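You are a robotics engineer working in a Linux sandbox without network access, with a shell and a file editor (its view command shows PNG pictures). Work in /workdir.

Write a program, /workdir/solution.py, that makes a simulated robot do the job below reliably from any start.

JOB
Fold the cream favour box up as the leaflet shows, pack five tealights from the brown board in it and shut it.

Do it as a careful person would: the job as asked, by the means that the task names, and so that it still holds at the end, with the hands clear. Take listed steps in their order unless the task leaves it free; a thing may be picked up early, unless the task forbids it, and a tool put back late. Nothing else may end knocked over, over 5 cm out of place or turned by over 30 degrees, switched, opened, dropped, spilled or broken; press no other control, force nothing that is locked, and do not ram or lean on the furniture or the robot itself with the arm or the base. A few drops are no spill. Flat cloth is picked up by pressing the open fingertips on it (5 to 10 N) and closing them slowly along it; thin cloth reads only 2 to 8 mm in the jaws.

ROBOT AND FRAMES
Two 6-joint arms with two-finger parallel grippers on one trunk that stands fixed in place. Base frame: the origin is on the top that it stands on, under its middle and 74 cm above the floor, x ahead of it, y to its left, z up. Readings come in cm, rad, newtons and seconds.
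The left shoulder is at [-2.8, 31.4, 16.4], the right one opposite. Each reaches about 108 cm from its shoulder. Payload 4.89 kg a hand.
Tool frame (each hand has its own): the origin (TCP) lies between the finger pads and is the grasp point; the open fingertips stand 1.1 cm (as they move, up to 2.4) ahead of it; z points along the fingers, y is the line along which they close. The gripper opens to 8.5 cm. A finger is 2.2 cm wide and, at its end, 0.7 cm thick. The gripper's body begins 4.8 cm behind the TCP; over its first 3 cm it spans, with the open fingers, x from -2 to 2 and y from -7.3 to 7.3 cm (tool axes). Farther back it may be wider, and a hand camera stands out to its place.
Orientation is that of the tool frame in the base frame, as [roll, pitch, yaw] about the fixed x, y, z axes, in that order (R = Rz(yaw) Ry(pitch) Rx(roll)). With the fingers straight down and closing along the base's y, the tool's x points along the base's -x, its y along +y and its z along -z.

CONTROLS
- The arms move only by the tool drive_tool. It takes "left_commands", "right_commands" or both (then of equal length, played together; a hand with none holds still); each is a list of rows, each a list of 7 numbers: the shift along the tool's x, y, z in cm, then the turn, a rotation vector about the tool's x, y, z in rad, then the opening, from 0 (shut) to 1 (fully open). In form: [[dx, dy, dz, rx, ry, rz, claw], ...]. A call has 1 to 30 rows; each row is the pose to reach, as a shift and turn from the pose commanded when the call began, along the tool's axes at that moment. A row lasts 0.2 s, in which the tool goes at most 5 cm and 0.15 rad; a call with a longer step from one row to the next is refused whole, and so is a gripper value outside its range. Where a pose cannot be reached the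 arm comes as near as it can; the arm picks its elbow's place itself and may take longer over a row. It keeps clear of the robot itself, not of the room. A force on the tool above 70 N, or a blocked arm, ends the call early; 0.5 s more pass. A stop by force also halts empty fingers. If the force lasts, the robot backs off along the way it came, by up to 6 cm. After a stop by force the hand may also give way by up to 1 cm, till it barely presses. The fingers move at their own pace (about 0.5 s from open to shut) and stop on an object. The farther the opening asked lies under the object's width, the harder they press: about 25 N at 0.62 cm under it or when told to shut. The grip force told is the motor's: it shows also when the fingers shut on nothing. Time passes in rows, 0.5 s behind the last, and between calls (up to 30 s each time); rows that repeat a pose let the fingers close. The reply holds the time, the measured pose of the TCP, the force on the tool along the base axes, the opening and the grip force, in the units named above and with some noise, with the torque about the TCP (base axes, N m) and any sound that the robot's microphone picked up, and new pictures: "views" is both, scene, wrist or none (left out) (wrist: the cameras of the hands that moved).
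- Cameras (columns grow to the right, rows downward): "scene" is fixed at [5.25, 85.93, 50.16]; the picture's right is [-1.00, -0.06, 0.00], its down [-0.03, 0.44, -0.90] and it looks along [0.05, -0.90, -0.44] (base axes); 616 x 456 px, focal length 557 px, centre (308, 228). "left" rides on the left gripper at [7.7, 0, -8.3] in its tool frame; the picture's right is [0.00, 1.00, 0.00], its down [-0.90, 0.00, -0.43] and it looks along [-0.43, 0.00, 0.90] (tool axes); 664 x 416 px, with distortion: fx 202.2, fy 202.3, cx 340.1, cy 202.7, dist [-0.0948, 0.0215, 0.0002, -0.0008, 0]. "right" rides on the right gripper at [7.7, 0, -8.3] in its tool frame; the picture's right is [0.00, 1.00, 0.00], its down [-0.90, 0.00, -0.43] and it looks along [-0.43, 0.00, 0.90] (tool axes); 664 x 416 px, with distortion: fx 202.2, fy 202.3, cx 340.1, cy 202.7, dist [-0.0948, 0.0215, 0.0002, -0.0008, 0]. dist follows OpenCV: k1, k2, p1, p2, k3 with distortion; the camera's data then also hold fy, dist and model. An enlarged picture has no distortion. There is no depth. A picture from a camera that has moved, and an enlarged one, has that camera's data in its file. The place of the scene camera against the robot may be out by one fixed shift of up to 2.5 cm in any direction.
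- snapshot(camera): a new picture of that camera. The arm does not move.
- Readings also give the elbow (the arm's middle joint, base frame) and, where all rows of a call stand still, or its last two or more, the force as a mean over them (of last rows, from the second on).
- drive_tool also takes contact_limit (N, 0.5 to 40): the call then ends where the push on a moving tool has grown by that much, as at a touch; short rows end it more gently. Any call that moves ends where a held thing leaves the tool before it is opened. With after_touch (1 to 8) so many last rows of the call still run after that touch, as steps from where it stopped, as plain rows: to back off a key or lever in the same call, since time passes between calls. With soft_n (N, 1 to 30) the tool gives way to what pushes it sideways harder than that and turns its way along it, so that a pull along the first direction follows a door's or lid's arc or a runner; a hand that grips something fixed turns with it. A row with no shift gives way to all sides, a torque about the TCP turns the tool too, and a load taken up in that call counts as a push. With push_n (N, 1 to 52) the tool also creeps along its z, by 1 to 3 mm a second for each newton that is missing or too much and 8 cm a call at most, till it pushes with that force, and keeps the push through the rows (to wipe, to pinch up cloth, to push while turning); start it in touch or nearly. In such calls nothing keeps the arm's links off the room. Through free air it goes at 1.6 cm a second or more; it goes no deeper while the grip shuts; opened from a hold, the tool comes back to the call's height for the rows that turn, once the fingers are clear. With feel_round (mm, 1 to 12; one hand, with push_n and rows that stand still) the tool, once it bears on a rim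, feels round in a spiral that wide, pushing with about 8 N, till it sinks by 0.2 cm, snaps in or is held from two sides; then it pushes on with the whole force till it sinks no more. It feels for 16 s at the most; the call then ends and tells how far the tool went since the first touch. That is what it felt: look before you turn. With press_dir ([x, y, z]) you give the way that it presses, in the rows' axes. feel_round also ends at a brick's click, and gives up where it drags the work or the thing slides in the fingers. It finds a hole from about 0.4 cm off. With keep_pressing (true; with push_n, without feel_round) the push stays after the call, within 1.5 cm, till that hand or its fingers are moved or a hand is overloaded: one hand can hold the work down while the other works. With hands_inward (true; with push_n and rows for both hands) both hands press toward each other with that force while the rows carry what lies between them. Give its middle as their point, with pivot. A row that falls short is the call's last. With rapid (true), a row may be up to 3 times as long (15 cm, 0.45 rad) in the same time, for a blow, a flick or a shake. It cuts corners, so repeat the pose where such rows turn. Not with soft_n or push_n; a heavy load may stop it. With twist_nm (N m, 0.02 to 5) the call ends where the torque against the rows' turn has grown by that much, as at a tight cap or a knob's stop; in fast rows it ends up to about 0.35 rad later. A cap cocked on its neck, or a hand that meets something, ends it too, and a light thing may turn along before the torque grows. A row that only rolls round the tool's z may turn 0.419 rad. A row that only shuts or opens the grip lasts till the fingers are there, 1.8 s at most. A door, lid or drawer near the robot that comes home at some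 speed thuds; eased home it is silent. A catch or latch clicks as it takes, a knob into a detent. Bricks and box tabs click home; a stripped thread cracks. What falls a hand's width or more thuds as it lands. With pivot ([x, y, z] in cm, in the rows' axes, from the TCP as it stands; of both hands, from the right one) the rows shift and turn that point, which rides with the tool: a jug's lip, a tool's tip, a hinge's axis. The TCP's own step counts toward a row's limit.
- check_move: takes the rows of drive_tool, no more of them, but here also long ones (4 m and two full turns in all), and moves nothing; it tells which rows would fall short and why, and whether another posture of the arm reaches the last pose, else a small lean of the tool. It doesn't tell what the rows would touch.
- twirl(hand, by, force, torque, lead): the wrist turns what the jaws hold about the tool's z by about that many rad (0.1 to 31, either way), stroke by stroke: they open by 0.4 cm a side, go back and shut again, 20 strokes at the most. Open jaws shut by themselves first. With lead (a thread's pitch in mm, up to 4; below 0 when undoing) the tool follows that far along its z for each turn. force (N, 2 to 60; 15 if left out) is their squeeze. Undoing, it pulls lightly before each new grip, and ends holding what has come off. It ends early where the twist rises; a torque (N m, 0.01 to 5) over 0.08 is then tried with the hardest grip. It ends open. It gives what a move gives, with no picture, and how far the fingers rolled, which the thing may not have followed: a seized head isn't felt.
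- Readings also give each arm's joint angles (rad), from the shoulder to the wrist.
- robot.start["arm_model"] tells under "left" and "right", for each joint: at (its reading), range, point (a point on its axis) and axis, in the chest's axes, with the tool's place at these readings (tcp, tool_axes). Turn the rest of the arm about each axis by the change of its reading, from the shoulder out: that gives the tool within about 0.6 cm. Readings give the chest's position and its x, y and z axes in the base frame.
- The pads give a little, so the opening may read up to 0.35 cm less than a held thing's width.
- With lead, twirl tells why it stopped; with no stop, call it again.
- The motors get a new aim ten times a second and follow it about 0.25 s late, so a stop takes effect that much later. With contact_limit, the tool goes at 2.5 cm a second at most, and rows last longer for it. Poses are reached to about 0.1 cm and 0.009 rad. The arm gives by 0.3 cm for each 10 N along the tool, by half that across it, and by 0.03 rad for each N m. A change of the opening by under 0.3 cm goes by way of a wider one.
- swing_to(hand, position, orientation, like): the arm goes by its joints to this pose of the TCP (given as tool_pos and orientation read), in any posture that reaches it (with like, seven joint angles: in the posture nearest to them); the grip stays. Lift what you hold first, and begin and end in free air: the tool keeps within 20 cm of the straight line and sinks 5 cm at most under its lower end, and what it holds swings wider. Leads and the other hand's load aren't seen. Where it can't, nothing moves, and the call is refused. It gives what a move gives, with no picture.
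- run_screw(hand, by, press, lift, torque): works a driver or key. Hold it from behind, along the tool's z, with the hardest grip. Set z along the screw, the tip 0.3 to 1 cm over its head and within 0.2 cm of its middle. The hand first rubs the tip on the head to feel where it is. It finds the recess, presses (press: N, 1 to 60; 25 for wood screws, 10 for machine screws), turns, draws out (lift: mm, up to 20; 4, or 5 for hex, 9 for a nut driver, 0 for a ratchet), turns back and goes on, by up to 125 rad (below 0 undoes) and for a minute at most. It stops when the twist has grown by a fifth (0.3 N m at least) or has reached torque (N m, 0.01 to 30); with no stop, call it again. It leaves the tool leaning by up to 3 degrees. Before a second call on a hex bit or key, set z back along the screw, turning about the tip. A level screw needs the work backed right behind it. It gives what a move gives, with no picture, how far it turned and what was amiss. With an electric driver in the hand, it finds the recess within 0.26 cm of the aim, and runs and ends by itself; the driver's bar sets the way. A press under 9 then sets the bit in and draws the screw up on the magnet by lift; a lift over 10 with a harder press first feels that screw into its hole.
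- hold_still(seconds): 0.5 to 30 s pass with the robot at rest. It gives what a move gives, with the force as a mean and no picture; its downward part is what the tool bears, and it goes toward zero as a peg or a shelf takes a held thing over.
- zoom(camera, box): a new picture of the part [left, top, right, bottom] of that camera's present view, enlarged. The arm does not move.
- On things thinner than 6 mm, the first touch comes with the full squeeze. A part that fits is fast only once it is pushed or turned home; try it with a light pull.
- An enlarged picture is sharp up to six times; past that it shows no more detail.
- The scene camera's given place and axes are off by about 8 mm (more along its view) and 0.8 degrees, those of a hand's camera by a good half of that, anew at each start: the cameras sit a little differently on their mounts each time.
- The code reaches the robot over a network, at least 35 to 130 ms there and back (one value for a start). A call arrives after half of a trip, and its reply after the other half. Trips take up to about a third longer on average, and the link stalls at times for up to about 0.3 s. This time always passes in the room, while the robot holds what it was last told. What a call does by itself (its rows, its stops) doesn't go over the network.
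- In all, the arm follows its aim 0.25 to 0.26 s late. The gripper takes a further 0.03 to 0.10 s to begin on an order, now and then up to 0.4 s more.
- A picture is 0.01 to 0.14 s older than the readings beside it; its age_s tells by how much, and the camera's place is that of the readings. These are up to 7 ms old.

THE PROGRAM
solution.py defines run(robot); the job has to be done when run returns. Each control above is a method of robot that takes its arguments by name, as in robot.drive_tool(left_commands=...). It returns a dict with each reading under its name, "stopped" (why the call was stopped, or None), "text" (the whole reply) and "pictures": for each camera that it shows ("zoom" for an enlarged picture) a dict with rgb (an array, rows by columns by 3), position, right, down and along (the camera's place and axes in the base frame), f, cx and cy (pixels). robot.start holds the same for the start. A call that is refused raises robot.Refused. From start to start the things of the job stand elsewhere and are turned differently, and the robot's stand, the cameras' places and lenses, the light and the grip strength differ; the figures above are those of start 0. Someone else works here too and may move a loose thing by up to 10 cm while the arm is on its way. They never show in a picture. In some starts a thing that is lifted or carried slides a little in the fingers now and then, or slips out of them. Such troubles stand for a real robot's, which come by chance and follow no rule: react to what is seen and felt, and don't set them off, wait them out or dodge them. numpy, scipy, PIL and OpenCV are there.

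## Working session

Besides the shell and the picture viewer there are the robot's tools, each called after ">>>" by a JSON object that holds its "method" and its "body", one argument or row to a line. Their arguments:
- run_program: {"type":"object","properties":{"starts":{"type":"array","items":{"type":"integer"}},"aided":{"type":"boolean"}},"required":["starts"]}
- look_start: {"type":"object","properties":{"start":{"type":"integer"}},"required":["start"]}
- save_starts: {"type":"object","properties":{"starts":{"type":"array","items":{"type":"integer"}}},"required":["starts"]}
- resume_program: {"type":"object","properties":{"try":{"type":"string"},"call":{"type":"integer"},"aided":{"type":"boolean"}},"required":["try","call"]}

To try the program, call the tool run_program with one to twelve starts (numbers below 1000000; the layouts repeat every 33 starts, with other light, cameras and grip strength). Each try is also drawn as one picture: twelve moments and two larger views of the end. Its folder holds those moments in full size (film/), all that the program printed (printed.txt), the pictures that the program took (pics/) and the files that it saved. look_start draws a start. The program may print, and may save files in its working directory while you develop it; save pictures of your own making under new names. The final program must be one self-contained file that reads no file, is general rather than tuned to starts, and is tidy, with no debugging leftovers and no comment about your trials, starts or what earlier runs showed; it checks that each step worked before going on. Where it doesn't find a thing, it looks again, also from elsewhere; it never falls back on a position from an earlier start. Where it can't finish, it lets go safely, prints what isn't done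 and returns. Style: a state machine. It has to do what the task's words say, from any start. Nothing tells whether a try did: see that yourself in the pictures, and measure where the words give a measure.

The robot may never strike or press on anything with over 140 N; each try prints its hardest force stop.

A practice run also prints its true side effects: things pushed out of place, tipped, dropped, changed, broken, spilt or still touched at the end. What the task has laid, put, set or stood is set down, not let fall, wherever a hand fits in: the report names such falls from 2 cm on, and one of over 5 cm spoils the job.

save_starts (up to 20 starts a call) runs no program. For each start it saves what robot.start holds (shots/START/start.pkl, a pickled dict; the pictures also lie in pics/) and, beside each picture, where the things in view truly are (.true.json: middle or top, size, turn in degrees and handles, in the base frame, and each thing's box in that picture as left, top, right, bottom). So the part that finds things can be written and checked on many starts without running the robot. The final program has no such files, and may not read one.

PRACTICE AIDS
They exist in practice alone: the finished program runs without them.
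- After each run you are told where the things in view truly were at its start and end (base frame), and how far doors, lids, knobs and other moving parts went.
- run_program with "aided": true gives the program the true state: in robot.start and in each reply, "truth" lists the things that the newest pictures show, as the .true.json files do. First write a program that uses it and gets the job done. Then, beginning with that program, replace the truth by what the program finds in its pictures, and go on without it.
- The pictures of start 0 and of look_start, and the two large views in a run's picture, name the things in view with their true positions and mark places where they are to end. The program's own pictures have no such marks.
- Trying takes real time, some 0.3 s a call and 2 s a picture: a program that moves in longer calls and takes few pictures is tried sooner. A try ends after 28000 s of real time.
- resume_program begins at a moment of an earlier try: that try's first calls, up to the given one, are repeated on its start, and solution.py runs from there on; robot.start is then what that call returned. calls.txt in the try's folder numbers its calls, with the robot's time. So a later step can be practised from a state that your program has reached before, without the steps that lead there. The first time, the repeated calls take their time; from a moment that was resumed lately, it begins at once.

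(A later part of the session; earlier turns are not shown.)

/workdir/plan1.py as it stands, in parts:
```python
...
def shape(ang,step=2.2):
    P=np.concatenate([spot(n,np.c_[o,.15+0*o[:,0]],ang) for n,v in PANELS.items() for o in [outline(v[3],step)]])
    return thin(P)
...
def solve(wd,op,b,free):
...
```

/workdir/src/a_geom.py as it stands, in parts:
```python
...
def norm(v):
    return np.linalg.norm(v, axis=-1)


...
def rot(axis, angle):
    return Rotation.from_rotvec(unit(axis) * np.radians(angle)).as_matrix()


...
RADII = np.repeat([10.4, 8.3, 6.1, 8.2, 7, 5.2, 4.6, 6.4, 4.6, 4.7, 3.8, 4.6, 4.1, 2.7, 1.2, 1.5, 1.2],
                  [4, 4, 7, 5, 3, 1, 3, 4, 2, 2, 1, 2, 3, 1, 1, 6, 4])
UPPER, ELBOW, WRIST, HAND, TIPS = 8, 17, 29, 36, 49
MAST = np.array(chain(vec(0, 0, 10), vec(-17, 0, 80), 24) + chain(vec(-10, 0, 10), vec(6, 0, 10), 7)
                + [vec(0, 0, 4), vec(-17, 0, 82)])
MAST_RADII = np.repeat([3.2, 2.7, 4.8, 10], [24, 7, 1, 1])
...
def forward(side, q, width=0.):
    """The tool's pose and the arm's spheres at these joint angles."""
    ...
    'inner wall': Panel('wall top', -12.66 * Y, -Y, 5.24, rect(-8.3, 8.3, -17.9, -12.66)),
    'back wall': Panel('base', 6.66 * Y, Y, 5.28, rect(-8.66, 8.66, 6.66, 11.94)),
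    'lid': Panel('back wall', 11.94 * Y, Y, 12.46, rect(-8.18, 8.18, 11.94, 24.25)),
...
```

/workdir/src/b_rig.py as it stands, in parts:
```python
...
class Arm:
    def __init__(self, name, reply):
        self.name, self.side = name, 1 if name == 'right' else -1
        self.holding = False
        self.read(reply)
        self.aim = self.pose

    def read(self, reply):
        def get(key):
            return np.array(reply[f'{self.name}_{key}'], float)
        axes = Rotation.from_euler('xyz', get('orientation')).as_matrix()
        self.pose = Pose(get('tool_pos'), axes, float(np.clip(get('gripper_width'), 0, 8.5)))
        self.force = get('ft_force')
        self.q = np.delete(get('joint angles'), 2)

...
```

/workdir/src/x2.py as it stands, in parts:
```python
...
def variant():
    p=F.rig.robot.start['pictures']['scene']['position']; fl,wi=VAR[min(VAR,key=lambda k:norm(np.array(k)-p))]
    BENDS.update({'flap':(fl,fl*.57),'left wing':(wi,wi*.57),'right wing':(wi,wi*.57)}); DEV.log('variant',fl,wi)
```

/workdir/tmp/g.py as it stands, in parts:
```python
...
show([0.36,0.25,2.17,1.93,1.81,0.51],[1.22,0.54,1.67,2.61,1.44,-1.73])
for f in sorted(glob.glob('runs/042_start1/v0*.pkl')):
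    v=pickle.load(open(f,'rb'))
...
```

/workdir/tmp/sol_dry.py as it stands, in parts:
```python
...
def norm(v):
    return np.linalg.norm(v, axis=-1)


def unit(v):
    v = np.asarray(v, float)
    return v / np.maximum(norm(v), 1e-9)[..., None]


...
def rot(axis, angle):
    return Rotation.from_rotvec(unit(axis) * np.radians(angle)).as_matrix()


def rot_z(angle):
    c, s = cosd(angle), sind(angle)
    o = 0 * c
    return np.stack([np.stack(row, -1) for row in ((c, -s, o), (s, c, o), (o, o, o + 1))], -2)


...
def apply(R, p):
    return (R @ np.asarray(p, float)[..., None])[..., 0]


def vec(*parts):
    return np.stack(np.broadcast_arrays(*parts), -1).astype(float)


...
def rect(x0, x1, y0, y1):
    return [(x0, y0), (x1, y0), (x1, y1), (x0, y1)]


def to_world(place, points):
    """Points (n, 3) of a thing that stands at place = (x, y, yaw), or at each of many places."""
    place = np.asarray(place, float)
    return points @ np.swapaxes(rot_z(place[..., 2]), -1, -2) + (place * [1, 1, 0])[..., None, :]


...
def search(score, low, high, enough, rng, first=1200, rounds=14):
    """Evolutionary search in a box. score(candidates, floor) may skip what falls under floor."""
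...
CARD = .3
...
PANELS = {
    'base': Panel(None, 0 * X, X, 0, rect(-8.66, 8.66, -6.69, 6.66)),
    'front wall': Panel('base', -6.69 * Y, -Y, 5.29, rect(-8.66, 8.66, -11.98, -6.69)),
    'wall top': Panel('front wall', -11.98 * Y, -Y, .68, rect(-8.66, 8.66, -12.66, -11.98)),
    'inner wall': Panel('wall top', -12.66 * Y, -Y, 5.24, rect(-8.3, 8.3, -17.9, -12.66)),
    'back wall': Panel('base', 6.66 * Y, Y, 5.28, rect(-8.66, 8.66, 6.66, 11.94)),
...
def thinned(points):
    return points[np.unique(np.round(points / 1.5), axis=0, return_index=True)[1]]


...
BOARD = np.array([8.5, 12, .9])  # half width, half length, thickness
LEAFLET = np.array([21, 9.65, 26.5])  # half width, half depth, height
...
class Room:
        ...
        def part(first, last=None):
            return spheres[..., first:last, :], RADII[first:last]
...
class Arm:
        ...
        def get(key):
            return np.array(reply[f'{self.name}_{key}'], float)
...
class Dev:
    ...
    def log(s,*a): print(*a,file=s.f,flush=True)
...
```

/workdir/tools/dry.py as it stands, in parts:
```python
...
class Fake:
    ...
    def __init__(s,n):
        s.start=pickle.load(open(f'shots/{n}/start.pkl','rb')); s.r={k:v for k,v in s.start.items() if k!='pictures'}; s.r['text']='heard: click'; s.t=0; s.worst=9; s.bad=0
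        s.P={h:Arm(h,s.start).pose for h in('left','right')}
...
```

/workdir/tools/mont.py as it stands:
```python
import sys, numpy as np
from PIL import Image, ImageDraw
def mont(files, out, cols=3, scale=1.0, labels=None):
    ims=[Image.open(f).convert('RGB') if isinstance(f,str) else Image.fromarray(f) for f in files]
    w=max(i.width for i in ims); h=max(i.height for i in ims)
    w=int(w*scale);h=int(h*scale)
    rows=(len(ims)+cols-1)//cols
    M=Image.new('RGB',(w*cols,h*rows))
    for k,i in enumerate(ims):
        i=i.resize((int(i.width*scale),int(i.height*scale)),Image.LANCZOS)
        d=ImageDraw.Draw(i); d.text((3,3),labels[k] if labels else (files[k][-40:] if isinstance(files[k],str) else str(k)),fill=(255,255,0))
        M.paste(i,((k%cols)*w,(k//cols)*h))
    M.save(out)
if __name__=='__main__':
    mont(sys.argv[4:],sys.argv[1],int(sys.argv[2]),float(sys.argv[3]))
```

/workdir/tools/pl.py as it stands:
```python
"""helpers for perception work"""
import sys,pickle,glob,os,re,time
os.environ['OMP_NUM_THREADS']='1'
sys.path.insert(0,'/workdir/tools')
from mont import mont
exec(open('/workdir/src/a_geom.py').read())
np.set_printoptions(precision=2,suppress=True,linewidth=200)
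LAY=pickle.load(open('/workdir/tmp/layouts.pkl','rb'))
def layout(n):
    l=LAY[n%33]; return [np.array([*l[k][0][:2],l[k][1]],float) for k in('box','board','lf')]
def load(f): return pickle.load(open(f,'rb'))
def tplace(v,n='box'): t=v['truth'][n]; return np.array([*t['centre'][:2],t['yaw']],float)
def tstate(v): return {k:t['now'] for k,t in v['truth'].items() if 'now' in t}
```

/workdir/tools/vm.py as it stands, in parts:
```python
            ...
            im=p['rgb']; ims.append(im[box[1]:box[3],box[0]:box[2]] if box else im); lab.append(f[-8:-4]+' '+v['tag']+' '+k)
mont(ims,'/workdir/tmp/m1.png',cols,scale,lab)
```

```bash
cd /workdir; cat > /tmp/t1.py <<'E'
exec(open('/workdir/tools/pl.py').read()+open('/workdir/src/b_rig.py').read())
import collections
C=collections.Counter()
for d in glob.glob('shots/*'):
    s=load(d+'/start.pkl')
    for k in('left','right'):
        p=s['pictures'][k]; a=Arm(k,s)
        C[p['rgb'].shape,p['f'],p['fy'],p['cx'],p['cy'],tuple(p['dist']),p['model'],tuple(np.round((p['position']-a.pose.p)@a.pose.R,0)+0),tuple(np.round(p['along']@a.pose.R,1)+0)]+=1
for k,v in C.items(): print(v,str(k).replace('np.float64',''))
# top view of a flat blank and leaflet face
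def proj(p,P):
    c=(P.reshape(-1,3)-p['position'])@np.array([p['right'],p['down'],p['along']]).T
    K=np.array([[p['f'],0,p['cx']],[0,p['fy'],p['cy']],[0,0,1]])
    return cv2.projectPoints(c,np.zeros(3),np.zeros(3),K,np.array(p['dist'],float))[0].reshape(*P.shape[:-1],2).astype('f')
v=load('runs/046_start34/v001.pkl'); lf=layout(34)[2]
ims=[]
for n in (34,0,5,14):
  s=load(f'shots/{n}/start.pkl'); lf=layout(n)[2]; p=s['pictures']['scene']; p.setdefault('fy',p['f']); p.setdefault('dist',[0]*5)
  u,t=np.meshgrid(np.arange(-24,24,.1),np.arange(35,-3,-.1)); P=to_world(lf,vec(u,-9.65+t*.551,t*.834).reshape(-1,3)).reshape(*u.shape,3)
  im=cv2.remap(p['rgb'],proj(p,P),None,cv2.INTER_CUBIC)
  for x in range(-20,21,10): im[:,int((x+24)*10)]=(255,0,0)
  for y in range(0,31,10): im[int((35-y)*10)]=(255,0,0)
  ims.append(im)
mont(ims,'tmp/m1.png',2,1,list('abcd'))
E
python3 /tmp/t1.py
```

```text
146 ((416, 664, 3), 202.2, 202.3, 340.1, 202.7, ((-0.0948), (0.0215), (0.0002), (-0.0008), (0.0)), 'radial', ((8.0), (0.0), (-8.0)), ((-0.4), (0.0), (0.9)))
```

View /workdir/tmp/m1.png

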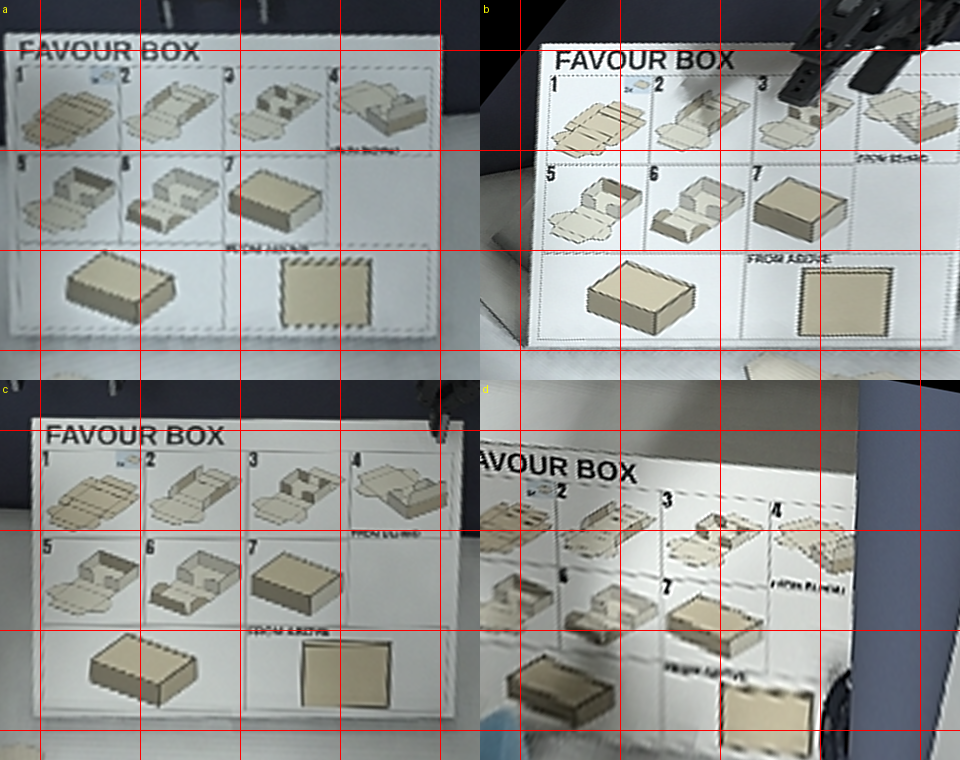

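```bash
cd /workdir; cat > /tmp/t1.py <<'E'
exec(open('/workdir/tools/pl.py').read())
I={}
for d in sorted(glob.glob('runs/03[4-9]_*')+glob.glob('runs/04*')):
    last={}; out=[]; I[d]=[]
    for f in sorted(glob.glob(d+'/v*.pkl')):
        v=load(f); v['pictures']=list(v['pictures']); I[d].append((f,v))
        for n in v['truth']:
            if n in('leaflet','brown board','board'):
                p=tplace(v,n)
                if n in last and norm((p-last[n])*[1,1,.2])>1.2: out.append(f'{f[-8:-4]} {v["tag"]} {n} {p-last[n]}')
                last[n]=p
    if out: print(d,len(I[d]),out)
pickle.dump(I,open('tmp/index.pkl','wb')); print(len(I),sum(map(len,I.values())))
E
python3 /tmp/t1.py | sed 's/  */ /g' | cut -c1-400
```

```text
runs/038_start17 34 ['v020 confirm leaflet [1.1 0.3 2. ]']
runs/046_start17 77 ['v045 light brown board [-2.4 -0.8 11. ]']
54 2206
```

```bash
cd /workdir; cat > /tmp/t1.py <<'E'
exec(open('/workdir/tools/pl.py').read())
ims=[]
for f,box in (('046_start34/v009',(190,0,490,240)),('046_start34/v041',(230,10,530,250)),('046_start143/v030',(190,10,490,250)),('046_start34/v056',(150,10,450,250))):
    p=list(load(f'runs/{f}.pkl')['pictures'].values())[0]; im=p['rgb'][box[1]:box[3],box[0]:box[2]]
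    ims.append(cv2.resize(im,None,fx=2.5,fy=2.5,interpolation=cv2.INTER_CUBIC))
    if len(ims)<4:
        l=np.log(im.astype('f')+6)*100; y=(l[...,0]+l[...,1])/2-l[...,2]; ims.append(cv2.resize(np.repeat(np.clip(y*7+50,0,255).astype('u1')[...,None],3,2),None,fx=2.5,fy=2.5,interpolation=cv2.INTER_CUBIC))
mont(ims,'tmp/m1.png',2,1,list('abcdefgh'))
E
python3 /tmp/t1.py
```

```text
(no output)
```

View /workdir/tmp/m1.png

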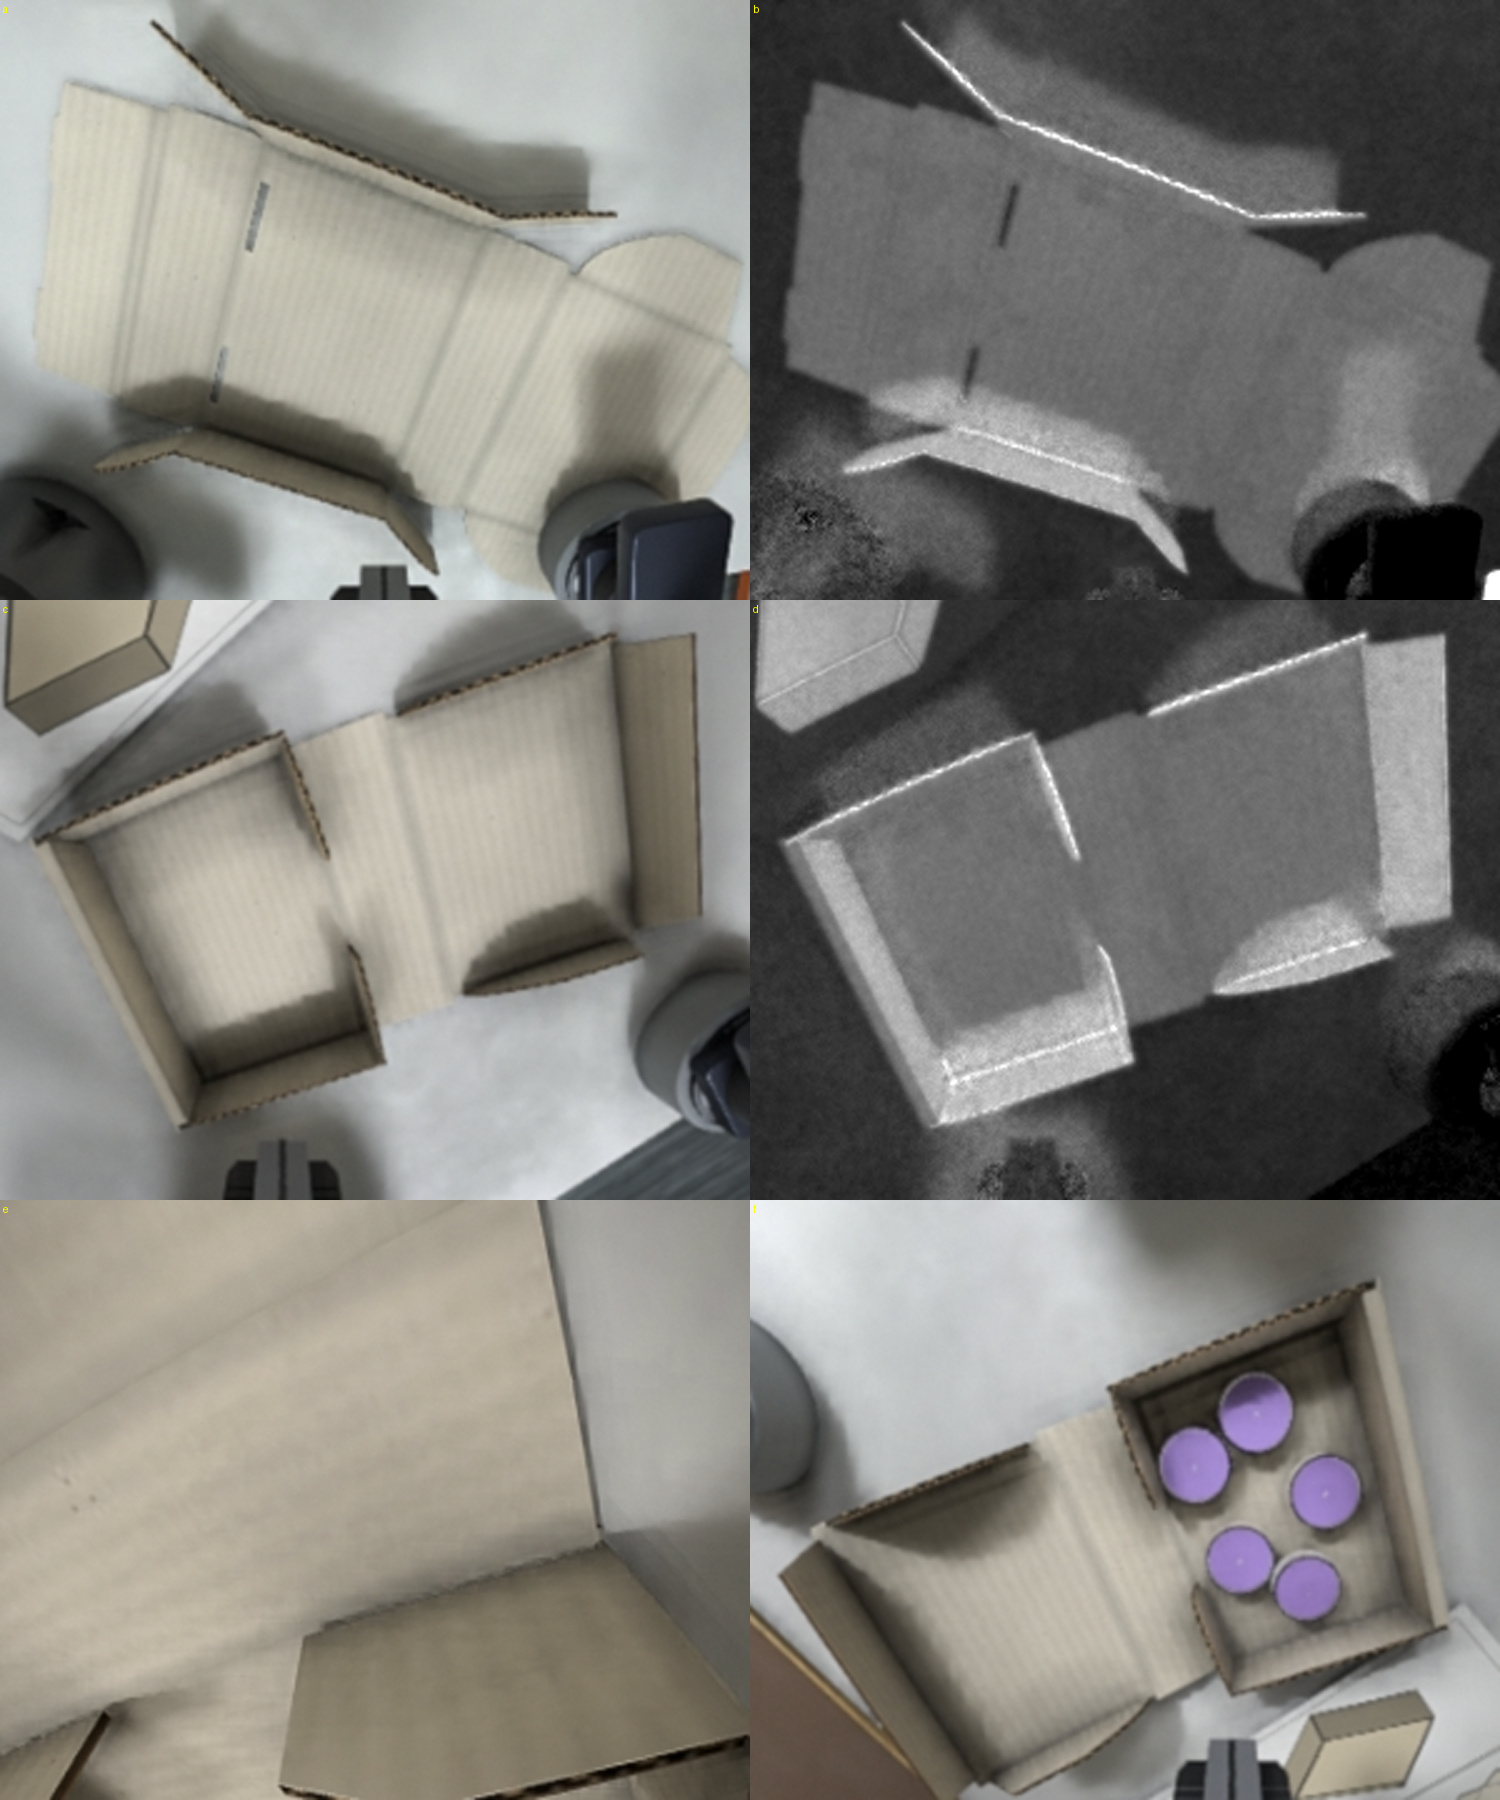

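```bash
cd /workdir; cp -r src src_046; cat > src/c_see.py <<'E'
# ---------------------------------------------------------------- reading pictures

class View:
    """A hand camera's picture. Each colour is a layer: 1 on it, -1 off it, 0 where the robot hides things."""

    def __init__(self, picture, arm, spheres, radii):
        self.arm, self.picture = arm, picture
        self.axes = np.array([picture[key] for key in ('right', 'down', 'along')]).T
        r, g, b = np.moveaxis(100 * np.log(picture['rgb'].astype('f') + 6), -1, 0)
        self.sharp = np.dstack([(r + g + b) / 3, (r + g) / 2 - b, r - g])
        soft = cv2.GaussianBlur(self.sharp, (0, 0), 1)
        light = soft[..., 0] - np.percentile(soft[..., 0], 90)
        if arm.white is None:
            bright = soft[light > -25]
            counts, levels = np.histogram(bright[:, 1], 80, (-20, 20))
            arm.white = np.median(bright[abs(bright[:, 1] - levels[ndimage.gaussian_filter(counts, 2).argmax()]) < 2], 0)
        yellow, red = soft[..., 1] - arm.white[1], soft[..., 2] - arm.white[2]
        purple, brown = (yellow < -14) & (red > 6), (yellow > 12) & (red > 4 + .42 * yellow)
        hidden = np.uint8((light < -125) & (yellow < 9) | (yellow < -7) & ~ndimage.binary_dilation(purple, iterations=3))
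        hidden[222:, 322:362] = 1
        for (u, v), distance, radius in zip(self.pixels(spheres), norm(spheres - self.origin()), radii):
            if distance > radius + 1:
                cv2.circle(hidden, (int(u), int(v)), int(picture['f'] * radius / distance), 1, -1)
        seen = 1 - cv2.dilate(cv2.morphologyEx(hidden, cv2.MORPH_OPEN, np.ones((3, 3))), np.ones((5, 5))).astype('f')
        cream = np.where(brown, -1, np.clip((yellow - 4.5 + np.minimum(light + 25, 0) / 12) / 2, -1, 1))
        self.layers = {name: (seen * layer).astype('f') for name, layer in dict(
            seen=1, cream=cream * ~purple, brown=2. * brown - 1 + purple, purple=2. * purple - 1).items()}
        self.layers['table'] = np.where((light > -75) | purple | brown, 1, -1).astype('f')

    def origin(self):
        return self.picture['position'] + self.axes @ self.arm.camera_error[:3]

    def pixels(self, points):
        picture, (k1, k2, p1, p2, _) = self.picture, self.picture['dist']
        rays = (points - self.origin()) @ (self.axes @ rot(self.arm.camera_error[3:], norm(self.arm.camera_error[3:])))
        depth = np.maximum(rays[..., 2], .3 * norm(rays[..., :2]) + 1e-6)
        x, y = rays[..., 0] / depth, rays[..., 1] / depth
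        r2 = x * x + y * y
        scale = 1 + r2 * (k1 + k2 * r2) + 2 * (p1 * y + p2 * x)
        return vec(picture['f'] * (x * scale + p2 * r2) + picture['cx'], picture['fy'] * (y * scale + p1 * r2) + picture['cy'])

    def colour(self, name, points):
        return sample(self.layers[name], self.pixels(points))

    def edge_strength(self, points, directions, lines, reach):
        """Look across edges for a sharp step or, where lines is set, a dark line. Returns the pixels,
        the pixel shift of one step across, and the strength at each step within reach."""
        at = self.pixels(points)
        along = self.pixels(points + .1 * directions) - at
        size = np.maximum(.5, .08 * self.picture['f'] / norm(points - self.origin()))[:, None]
        across = unit(along)[:, ::-1] * [1, -1] * size
        line = at[:, None] + np.arange(-reach - 6, reach + 7)[:, None] * across[:, None]
        profile = sum(sample(self.sharp, line + k * along[:, None]) for k in (-3, -1, 1, 3))[..., :2] / [-90, 24]

        def near(k):
            return profile[:, 6 + k:profile.shape[1] - 6 + k]
        step = np.maximum(abs(near(2) - near(-2)) - .35 * abs(near(6) - near(-6)), 0)
        ridge = np.maximum(near(0) - (near(3) + near(-3)) / 2, 0)
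        strength = np.where(lines[:, None], ridge.sum(-1), 1.4 * step.sum(-1))
        seen = sample(self.layers['seen'], line[:, reach + 2:reach + 11:4]).min(1) > .99
        return at, across, strength, seen & (norm(along) > .4 * size[:, 0])


def sample(image, pixels):
    flat = pixels.reshape(-1, 2).astype('f')
    rows = np.resize(flat, (len(flat) // 256 + 1, 256, 2))
    values = cv2.remap(image, rows, None, cv2.INTER_LINEAR)
    return values.reshape(-1, *image.shape[2:])[:len(flat)].reshape(pixels.shape[:-1] + image.shape[2:])


def grid(xs, ys, z=0.):
    return vec(*np.meshgrid(xs, ys), z).reshape(-1, 3)


class Pattern:
    """Points of a thing that have a colour (sign 1) or lack it (sign -1)."""

    def __init__(self, colour, inside, outside=np.zeros((0, 3))):
        self.colour, self.points = colour, np.r_[inside, outside]
        self.signs = np.r_[np.ones(len(inside)), -np.ones(len(outside)) * len(inside) / max(len(outside), 1)] / len(inside)

    def values(self, views, places):
        world = to_world(places, self.points)
        return sum(view.colour(self.colour, world) for view in views) * self.signs / len(views)

    def agreement(self, views, place):
        """How much of the pattern is in sight, and how well that part agrees (-1 to 1)."""
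        values = self.values(views, place)
        return abs(values).sum() / abs(self.signs).sum(), values.sum() / (abs(values).sum() + 1e-6)

    def locate(self, views, middle, span, rng, first=1500):
        def score(places, _):
            return np.concatenate([self.values(views, part).sum(-1) for part in np.array_split(places, len(places) // 400)])
        place = search(score, np.subtract(middle, span), np.add(middle, span), 9, rng, first, 7)[1]
        near = np.minimum(span, [2.5, 2.5, 8])
        return search(score, place - near, place + near, 9, rng, 400, 5)[1]


def leaflet_pattern():
    def face(points):
        return vec(points[:, 0], points[:, 1] * .551 - LEAFLET[1], points[:, 1] * .834)
    drawings = [(x, y) for y in (14.7, 23.5) for x in (-15.2, -5, 5.1)] + [(15.2, 24)]
    inside = [grid([x - 2, x, x + 2], [y - 1, y + 1]) for x, y in drawings]
    inside += [grid([x - 3, x, x + 3], [4.4, 7]) for x in (-10.3, 10.1)]
    paper = [grid([-19, -17, -3.5, 0, 4, 16.5, 19], [3, 7]), grid(np.arange(-18, 19, 4), [10.4, 19.2, 27.7]),
             grid([12, 15, 18], [13, 16])]
    return Pattern('cream', face(np.concatenate(inside)), face(np.concatenate(paper)))


def board_pattern():
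    rim = [vec(*along(rect(-8.5 - d, 8.5 + d, -12 - d, 12 + d), 2.5).T, BOARD[2]) for d in (-.8, -2, .4, 1.6)]
    return Pattern('brown', np.r_[rim[0], rim[1]], np.r_[rim[2], rim[3]])


def find_lights(views, middle, half, height):
    """Tealights within half of a point, as purple discs on a map of the level of their middles."""
    offsets = np.arange(-half, half, .15)
    points = vec(*np.meshgrid(offsets + middle[0], offsets + middle[1]), height)
    purple = [view.colour('purple', points) for view in views]
    purple = sum(purple) / np.maximum(sum(abs(layer) for layer in purple), 1)
    radius = .15 * norm(vec(*np.mgrid[-18:19, -18:19]))
    disc = np.clip(2.2 - radius, 0, .8) - .15 * (abs(radius - 2.45) < .25)
    response, found = cv2.filter2D(purple, -1, disc / disc[disc > 0].sum(), borderType=cv2.BORDER_CONSTANT), []
    while response.max() > .4:
        peak = points[np.unravel_index(response.argmax(), response.shape)]
        distance = norm(points - peak)
        weights = np.maximum(response - response.max() + .1, 0) * (distance < 1.2)
        found.append(np.tensordot(weights, points, 2) / weights.sum())
        response[distance < 3.3] = -1
    return np.reshape(found, (-1, 3))


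class BoxModel:
    """The box's edges and faces, and how they fit some views."""

    def __init__(self):
        self.names = list(PANELS)
        self.borders = np.zeros((len(PANELS), max(len(panel.outline) for panel in PANELS.values()), 3))
        rows = []
        for i, panel in enumerate(PANELS.values()):
            corners = vec(*np.array(panel.outline).T, 0)
            for j, (a, b) in enumerate(zip(corners, np.roll(corners, -1, 0))):
                direction, n = unit(b - a), int(norm(b - a) / 1.1 + .3)
                out = np.cross(direction, Z) * np.sign(np.cross(direction, Z) @ (a - corners.mean(0)))
                self.borders[i, j] = *out[:2], -out @ a
                rows += [(i, a + (b - a) * (k + .5) / n, direction, out) for k in range(n)]
        self.owner, self.point, self.direction, self.out = map(np.array, zip(*rows))
        beyond = self.inside(self.point + .1 * self.out)
        self.hinge = np.where(beyond.any(0), np.maximum(beyond.argmax(0), self.owner), 0)
        self.fill = np.r_[grid(np.arange(-13.2, 14, 2.4), np.arange(-17.3, 28.5, 2.27), CARD / 2)]
        covered = self.inside(self.fill, .3)
        self.fill, self.fill_owner = self.fill[covered.any(0)], covered.argmax(0)[covered.any(0)]

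    def inside(self, points, margin=0.):
        """For each panel, which of these points of the blank (or of its own list) lie in it."""
        return (points[..., :2] @ np.swapaxes(self.borders[..., :2], 1, 2) + self.borders[:, None, :, 2]
                + margin * norm(self.borders[:, None, :, :2]) <= 0).all(-1)

    def frames(self, place, state):
        """Each panel's turn and shift from the blank into the world."""
        frames = {None: (rot_z(place[2]), place * [1, 1, 0])}
        for name, panel in PANELS.items():
            (R, t), hinge = frames[panel.parent], panel.hinge + CARD / 2 * Z
            turn = R @ rot(vec(panel.out[1], -panel.out[0], 0), state[name]) if state.get(name) else R
            frames[name] = turn, t + (R - turn) @ hinge
        return map(np.array, zip(*list(frames.values())[1:]))

    def pattern(self, state):
        R, t = self.frames(np.zeros(3), state)
        return Pattern('cream', thinned(apply(R[self.fill_owner], self.fill) + t[self.fill_owner]))

    def edges(self, view, place, state, reach):
        """The edge points in sight: their panels, their places on the blank, and what edge_strength finds."""
        R, t = self.frames(place, state)
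        eyes = apply(np.swapaxes(R, 1, 2), view.origin() - t) - CARD / 2 * Z
        toward = unit(eyes[self.owner] - self.point)
        face, bend = np.sign(toward[:, 2:]), np.array([state.get(name, 0) for name in self.names])[self.hinge]
        lines = np.where(self.hinge > 0, abs(bend) < 15, (toward * self.out).sum(-1) > .25)
        local = self.point + CARD / 2 * (Z + face * (Z * ((self.hinge > 0) | ~lines)[:, None]
                                                     - self.out * np.clip(bend / 90, -1, 1)[:, None]))
        world = apply(R[self.owner], local) + t[self.owner]
        rays = (world - view.origin()) @ R
        share = -eyes[:, 2:] / np.where(abs(rays[..., 2]) < 1e-6, 1e-6, rays[..., 2])
        blocked = self.inside(eyes[:, None] + share[..., None] * rays) & (share > 0) & ((1 - share) * norm(rays) > .1)
        blocked[self.owner, np.arange(len(world))] = False
        rows = ~blocked.any(0)
        *found, seen = view.edge_strength(world[rows], apply(R[self.owner], self.direction)[rows], lines[rows], reach)
        return [part[seen] for part in (self.owner[rows], self.hinge[rows], local[rows], *found)]

    def support(self, views, place, state):
        """Per panel, the evidence for this shape and the most that its edges in sight could give."""
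        evidence, most = np.zeros((2, len(PANELS)))
        R, t = self.frames(place, state)
        for view in views:
            owner, hinge, _, _, _, strength = self.edges(view, place, state, 2)
            weight = np.where(hinge > 0, .25, 1)
            np.add.at(evidence, owner, weight * (np.minimum((strength * [.6, .9, 1, .9, .6]).max(1), .9) - .4))
            np.add.at(most, owner, weight * .5)
            cream = view.colour('cream', apply(R[self.fill_owner], self.fill) + t[self.fill_owner])
            np.add.at(evidence, self.fill_owner, np.minimum(cream, 0) * .7)
        return evidence, most

    def refine(self, views, place, state, spreads, reaches=(10, 6, 3), arms=(), firmness=.5):
        """Fit the place, the panels' angles within their spreads, and these arms' cameras to the edges."""
        names = list(spreads)
        start = np.r_[place, [state.get(name, 0) for name in names], np.zeros(6 * len(arms))]
        spread = np.r_[np.array([1, 1, 4]) / firmness, list(spreads.values()), ([.4] * 3 + [.5] * 3) * len(arms)]
        values = np.r_[start[:3 + len(names)], *(arm.camera_error for arm in arms)]

        def unpack(values):
            for arm, error in zip(arms, values[3 + len(names):].reshape(-1, 6)):
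                arm.camera_error = error
            return values[:3], {**state, **dict(zip(names, values[3:]))}

        def misses(values):
            R, t = self.frames(*unpack(values))
            return np.concatenate([((view.pixels(apply(R[owner], local) + t[owner]) - at) * across).sum(-1)
                                   for view, owner, local, at, across in matches])

        for reach in reaches:
            matches, weights = [], []
            for view in views:
                owner, hinge, local, at, across, strength = self.edges(view, *unpack(values), reach)
                steps = np.arange(-reach, reach + 1)
                peak = (np.sqrt(strength) * np.exp(-.5 * (steps / reach) ** 2)).argmax(1)
                around = strength ** 2 * (abs(steps - steps[peak, None]) <= 2) + 1e-9
                at = at + across * (around @ steps / around.sum(1))[:, None]
                matches.append((view, owner, local, at, across / norm(across)[:, None] ** 2))
                weights.append(np.clip(strength[np.arange(len(at)), peak] - .15, 0, .8) * np.where(hinge > 0, .3, 1))
            miss = misses(values)
            slopes = np.array([(misses(values + .01 * step) - miss) / .01 for step in np.eye(len(values))]).T
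            change = 0 * values
            for scale in (reach, reach / 2, max(reach / 4, 1), 1):
                weight = .5 * np.concatenate(weights) / (1 + ((miss + slopes @ change) / scale) ** 2) ** 2
                change = -np.linalg.solve(slopes.T * weight @ slopes + np.diag(spread ** -2),
                                          slopes.T * weight @ miss + (values - start) / spread ** 2)
            values = values + change
        return unpack(values)


E
python3 - <<'E'
import sys; sys.path.insert(0,'/workdir/tools')
print(open('/workdir/tools/ed.py').read())
E
```

```text
def sub(p,a,b,n=1):
    p='/workdir/'+p; s=open(p).read(); assert a in s,(p,a); open(p,'w').write(s.replace(a,b) if n==0 else s.replace(a,b,n))
def cut(p,a,b,new):
    p='/workdir/'+p; s=open(p).read(); i=s.index(a); j=s.index(b,i) if b else len(s); open(p,'w').write(s[:i]+new+s[j:])
```

```bash
cd /workdir; python3 - <<'E'
import sys; sys.path.insert(0,'tools'); from ed import *
sub('src/a_geom.py',"return Rotation.from_rotvec(unit(axis) * np.radians(angle)).as_matrix()","return cv2.Rodrigues(unit(axis) * np.radians(angle))[0]")
sub('src/a_geom.py',"    return np.linalg.norm(v, axis=-1)","    return np.sqrt(np.einsum('...i,...i', v, v))")
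sub('src/b_rig.py',"        self.holding = False\n","        self.holding = False\n        self.white, self.camera_error = None, np.zeros(6)\n")
E
cat >> tools/pl.py <<'E'
exec(open('/workdir/src/c_see.py').read())
class FA:
    def __init__(s,name): s.name=name; s.side=1 if name=='right' else -1; s.white=None; s.camera_error=np.zeros(6)
def mkviews(v,arms):
    S=[forward(sd,np.array(q),p[2])[1] for sd,q,p in zip((-1,1),v['q'],v['poses'])]; out=[]
    for k,p in v['pictures'].items():
        if k=='scene': continue
        i=int(k=='right')
        out.append(View(p,arms[k],np.r_[S[i][:HAND],S[1-i],MAST],np.r_[RADII[:HAND],RADII,MAST_RADII]*.7))
    return out
def draw(M,view,place,state,scale=2.5,box=(150,0,530,260)):
    im=cv2.resize((view.picture['rgb']*(.6+.4*view.layers['seen'][...,None])).astype('u1'),None,fx=scale,fy=scale,interpolation=cv2.INTER_CUBIC)
    owner,hinge,local,at,across,st=M.edges(view,place,state,2)
    for a,s,h in zip(at,st.max(1),hinge): cv2.circle(im,tuple(int(x) for x in ((a+.5)*scale-.5)*4),6 if h==0 else 4,(0,200,0) if s>.5 else (255,0,0),-1,cv2.LINE_AA,2)
    return im[int(box[1]*scale):int(box[3]*scale),int(box[0]*scale):int(box[2]*scale)]
E
cat > tools/calall.py <<'E'
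exec(open('/workdir/tools/pl.py').read())
M=BoxModel(); CAL={}; I=load('tmp/index.pkl')
for d in I:
    if d<'runs/042' or len(I[d])<12: continue
    arms={k:FA(k) for k in('left','right')}; L=[]
    for f,v in I[d]:
        if v['tag'] in('survey','view','confirm') and 'box' in v['seen'] and not(v['tag']=='confirm' and len(v['pictures'])>1):
            st={**v['state'],**{k:x for k,x in tstate(v).items() if k in v['seen']}}
            if st.get('back wall',0)>5: continue
            L+=[(w,tplace(v),st) for w in mkviews(load(f),arms)]
    for k,a in arms.items():
        for reach in (14,8,4,3):
            Mt=[]
            for w,pl,st in L:
                if w.arm is not a: continue
                owner,hinge,local,at,across,s=M.edges(w,pl,st,reach); steps=np.arange(-reach,reach+1); pk=(np.sqrt(s)*np.exp(-.5*(steps/reach)**2)).argmax(1)
                ar=s**2*(abs(steps-steps[pk,None])<=2)+1e-9; R,t=M.frames(pl,st)
                Mt.append((w,apply(R[owner],local)+t[owner],at+across*(ar@steps/ar.sum(1))[:,None],across/norm(across)[:,None]**2,np.clip(s.max(1)-.15,0,.8)*(hinge==0)))
            def res(e):
                a.camera_error=e; return np.concatenate([((w.pixels(P)-at)*n).sum(-1)*np.sqrt(wt) for w,P,at,n,wt in Mt]+[e])
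            r=optimize.least_squares(res,a.camera_error+1e-3,loss='cauchy',f_scale=reach/3); a.camera_error=r.x
        print(d,k,len(Mt),a.camera_error,a.white,'med',np.median(abs(r.fun[r.fun!=0])).round(2))
    CAL[d]={k:(a.camera_error,a.white) for k,a in arms.items()}
pickle.dump(CAL,open('tmp/camcal.pkl','wb'))
E
time python3 tools/calall.py
```

```text
runs/042_start1 left 17 [-0.39  0.58 -0.06 -0.16  0.22 -0.11] [509.21   6.76   2.38] med 0.67
runs/042_start1 right 20 [-0.19 -0.11 -0.58 -0.02  0.02  0.25] [519.18   5.97   1.91] med 0.96
runs/042_start11 left 16 [ 0.13  0.02 -0.11  0.19  0.01  0.39] [513.45  -0.44  -3.83] med 0.69
runs/042_start11 right 22 [0.39 0.02 0.82 0.09 0.07 0.23] [523.13   5.95   1.58] med 0.79
runs/042_start17 left 8 [-0.02 -0.39  0.44 -0.32  0.53 -0.06] [528.94   7.9    6.47] med 0.55
runs/042_start17 right 15 [-0.03 -0.14  0.23 -0.45  0.   -0.25] [536.93  -1.3   -2.69] med 0.84
runs/042_start25 left 15 [-0.04 -0.18  0.06 -0.13  0.12 -0.41] [501.96  -1.14  -3.42] med 0.69
runs/042_start25 right 14 [ 0.33  0.55  0.7  -0.05  0.03 -0.22] [509.46  -0.42  -2.19] med 0.64
runs/043_start1 left 12 [-0.46  0.59 -0.08 -0.18  0.3  -0.17] [509.11   6.76   2.37] med 0.67
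runs/043_start1 right 9 [-0.18 -0.19 -0.49 -0.2   0.2  -0.2 ] [519.31   5.93   1.89] med 0.78
runs/043_start11 left 17 [ 0.16  0.03 -0.1   0.16 -0.04  0.41] [513.43  -0.44  -3.83] med 0.63
runs/043_start11 right 20 [0.41 0.06 0.84 0.18 0.01 0.28] [523.25   5.94   1.58] med 0.86
runs/043_start14 left 34 [-0.12  0.29  0.57 -0.28  0.41 -0.08] [520.71   2.16  -1.76] med 0.7
runs/043_start14 right 15 [-0.25 -0.4  -0.79 -0.26  0.33  0.03] [538.08  -1.49  -3.8 ] med 0.8
runs/043_start17 left 17 [ 0.08 -0.4   0.44 -0.32  0.32  0.2 ] [528.95   7.9    6.47] med 0.72
runs/043_start17 right 22 [ 0.01 -0.08  0.24 -0.36  0.01 -0.25] [536.88  -1.31  -2.7 ] med 0.93
runs/044_start1 left 19 [-0.49  0.53 -0.06 -0.21  0.38 -0.09] [509.14   6.76   2.38] med 0.69
runs/044_start1 right 18 [-0.06 -0.15 -0.52 -0.04  0.03  0.01] [519.23   5.97   1.91] med 0.9
runs/044_start11 left 14 [ 0.09  0.03 -0.1   0.18  0.1   0.35] [513.45  -0.44  -3.83] med 0.65
runs/044_start11 right 23 [0.25 0.08 0.87 0.08 0.25 0.28] [523.17   5.94   1.58] med 0.86
runs/044_start14 left 30 [-0.18  0.28  0.56 -0.29  0.48 -0.13] [520.78   2.16  -1.76] med 0.75
runs/044_start14 right 17 [-0.25 -0.48 -0.8  -0.41  0.24  0.1 ] [538.1   -1.49  -3.8 ] med 0.78
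runs/044_start17 left 13 [ 0.02 -0.34  0.43 -0.21  0.44  0.12] [528.93   7.9    6.47] med 0.64
runs/044_start17 right 26 [ 0.03 -0.13  0.22 -0.49 -0.12 -0.16] [536.93  -1.3   -2.69] med 0.9
runs/045_start1 left 13 [-0.51  0.59 -0.05 -0.16  0.42 -0.23] [509.1    6.76   2.37] med 0.75
runs/045_start1 right 8 [ 0.02 -0.05 -0.41  0.04  0.06 -0.18] [519.31   5.93   1.89] med 0.7
runs/045_start11 left 11 [ 0.12  0.04 -0.08  0.18  0.03  0.46] [513.52  -0.44  -3.83] med 0.7
runs/045_start11 right 19 [ 0.26 -0.01  0.78  0.02  0.2   0.38] [523.28   5.94   1.57] med 0.76
runs/045_start17 left 13 [ 0.11 -0.4   0.42 -0.33  0.3   0.08] [528.89   7.9    6.47] med 0.73
runs/045_start17 right 19 [ 0.02 -0.12  0.21 -0.4  -0.09 -0.12] [536.95  -1.31  -2.7 ] med 0.78
runs/045_start2 left 12 [ 0.4   0.29 -0.23 -0.1   0.14  0.15] [527.19  -0.17  -1.52] med 0.79
runs/045_start2 right 15 [ 0.07 -0.28 -0.28  0.34 -0.23  0.36] [503.31   0.65  -2.8 ] med 0.89
runs/045_start23 left 9 [-0.41 -0.11 -0.58 -0.23  0.32  0.08] [530.9   -5.25  -5.54] med 0.79
runs/045_start23 right 14 [ 0.    0.3  -0.09 -0.11 -0.11 -0.4 ] [527.64   2.11  -0.38] med 0.87
runs/045_start24 left 6 [ 0.29  0.41  0.71  0.52 -0.04  0.47] [534.58  -0.74  -2.55] med 0.57
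runs/045_start24 right 8 [ 0.22 -0.1   1.77  0.09  0.09 -0.05] [533.16   2.93   0.08] med 0.6
runs/045_start26 left 8 [ 0.25  0.1   1.3  -0.12  0.11  0.76] [534.86  -0.51  -2.53] med 0.83
runs/045_start26 right 17 [ 0.1   0.1  -0.46 -0.25  0.15 -0.39] [520.84   5.48  -0.14] med 0.79
runs/046_start1 left 7 [-0.44  0.57 -0.07 -0.16  0.27 -0.06] [509.09   6.76   2.38] med 0.72
runs/046_start1 right 5 [-0.08 -0.19 -0.47 -0.16  0.15 -0.27] [519.28   5.93   1.89] med 0.56
runs/046_start11 left 7 [ 0.04  0.01 -0.09  0.16  0.05  0.48] [513.52  -0.44  -3.83] med 0.62
runs/046_start11 right 14 [0.34 0.02 0.81 0.08 0.08 0.4 ] [523.28   5.94   1.58] med 0.8
runs/046_start110 left 15 [ 0.12  0.39 -0.92  0.39  0.48 -0.05] [527.3   -1.87  -2.64] med 0.77
runs/046_start110 right 22 [-0.23 -0.57  0.18 -0.09 -0.39 -0.23] [535.69   2.64   0.8 ] med 0.94
runs/046_start143 left 18 [-0.05 -0.03 -0.12 -0.12 -0.17 -0.16] [505.05   2.76   0.73] med 0.64
runs/046_start143 right 19 [ 0.07 -0.59 -0.28 -0.07 -0.49  0.25] [526.6   -1.19  -2.41] med 0.8
runs/046_start17 left 20 [ 0.08 -0.36  0.44 -0.23  0.38 -0.  ] [528.99   7.9    6.47] med 0.72
runs/046_start17 right 19 [-0.04 -0.07  0.22 -0.37 -0.01 -0.18] [536.92  -1.31  -2.69] med 0.79
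runs/046_start34 left 19 [-0.16  0.18 -0.12  0.17 -0.06  0.22] [529.66  -1.21  -3.09] med 0.71
runs/046_start34 right 19 [ 0.27  0.28  0.1  -0.08 -0.88 -0.37] [518.45  -1.07  -1.11] med 1.07
runs/046_start77 left 9 [-0.05  0.15 -0.32 -0.31 -0.1  -0.14] [513.27   1.07   0.18] med 0.68
runs/046_start77 right 9 [-0.01 -0.03 -0.56 -0.31 -0.06 -0.09] [527.35  -0.7   -2.18] med 0.59
real	2m59.273s
user	2m55.235s
sys	0m2.248s
```

```bash
cd /workdir; cat >> tools/pl.py <<'E'
def calarms(d):
    arms={k:FA(k) for k in('left','right')}
    for k,a in arms.items(): a.camera_error,a.white=load('/workdir/tmp/camcal.pkl')[d][k]
    return arms
E
cat > /tmp/t1.py <<'E'
exec(open('/workdir/tools/pl.py').read())
M=BoxModel(); I=load('tmp/index.pkl'); acc=0; wt=0
S=30; xs,ys=np.meshgrid(np.arange(-15,15,1/S),np.arange(-19.5,30,1/S)); P=vec(xs,ys,.3)
for d in load('tmp/camcal.pkl'):
    arms=calarms(d)
    for f,v in I[d][:5]:
        if v['tag']=='view' and max(map(abs,tstate(v).values()))<2:
            w=mkviews(load(f),arms)[0]; pl,_=M.refine([w],tplace(v),{},{}); print(d[5:],pl-tplace(v),end=' | ')
            px=w.pixels(to_world(pl,P.reshape(-1,3))).reshape(*xs.shape,2).astype('f')
            im=cv2.remap(w.sharp,px,None,cv2.INTER_CUBIC)-w.arm.white; s=cv2.remap(w.layers['seen'],px,None,cv2.INTER_LINEAR)[...,None]
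            acc=acc+im*s; wt=wt+s
A=acc/np.maximum(wt,1e-3); pickle.dump(A,open('tmp/avg.pkl','wb'))
E
python3 /tmp/t1.py; cat > /tmp/t2.py <<'E'
exec(open('/workdir/tools/pl.py').read())
A=load('tmp/avg.pkl'); S=30
l=A[...,0]-cv2.GaussianBlur(A[...,0],(0,0),20)
im=np.clip(np.dstack([150+4*l+5*A[...,1],150+4*l+2*A[...,1],150+4*l-4*A[...,1]]),0,255).astype('u1')
for p in PANELS.values():
    for q in along(p.outline,.4): cv2.circle(im,(int((q[0]+15)*S),int((q[1]+19.5)*S)),1,(255,0,0),-1)
for x in range(-15,15):
    for y in range(-19,30): cv2.circle(im,(int((x+15)*S),int((y+19.5)*S)),2 if x%5==0 and y%5==0 else 0,(0,0,255),-1)
cv2.imwrite('tmp/m1.png',im[...,::-1])
E
python3 /tmp/t2.py
```

```text
042_start1 [-0.03  0.04 -0.34] | 042_start11 [ 0.02 -0.03  0.02] | 042_start17 [-0.06  0.19 -0.22] | 042_start25 [-0.03 -0.01 -0.08] | 043_start1 [-0.03  0.06 -0.21] | 043_start11 [ 0.06 -0.04 -0.01] | 043_start14 [ 0.   -0.25 -0.31] | 043_start17 [-0.02  0.23 -0.19] | 044_start1 [-0.03  0.05 -0.28] | 044_start11 [ 0.16 -0.03  0.08] | 044_start14 [ 0.04 -0.24 -0.39] | 044_start17 [-0.03  0.18 -0.32] | 045_start1 [-0.1   0.14 -0.12] | 045_start11 [ 0.   -0.02 -0.01] | 045_start17 [-0.05  0.18 -0.37] | 045_start2 [-0.22 -0.1   0.11] | 045_start2 [-0.07  0.03 -0.15] | 045_start23 [ 0.03 -0.11  0.47] | 045_start24 [0.02 0.1  0.02] | 045_start26 [-0.05  0.12  0.02] | 046_start1 [-0.07  0.04 -0.34] | 046_start11 [ 0.    0.   -0.12] | 046_start110 [-0.01 -0.02 -0.08] | 046_start143 [ 0.04 -0.05  0.01] | 046_start17 [-0.02  0.15 -0.28] | 046_start34 [ 0.05  0.11 -0.25] | 046_start77 [ 0.02  0.08 -0.04] | 
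```

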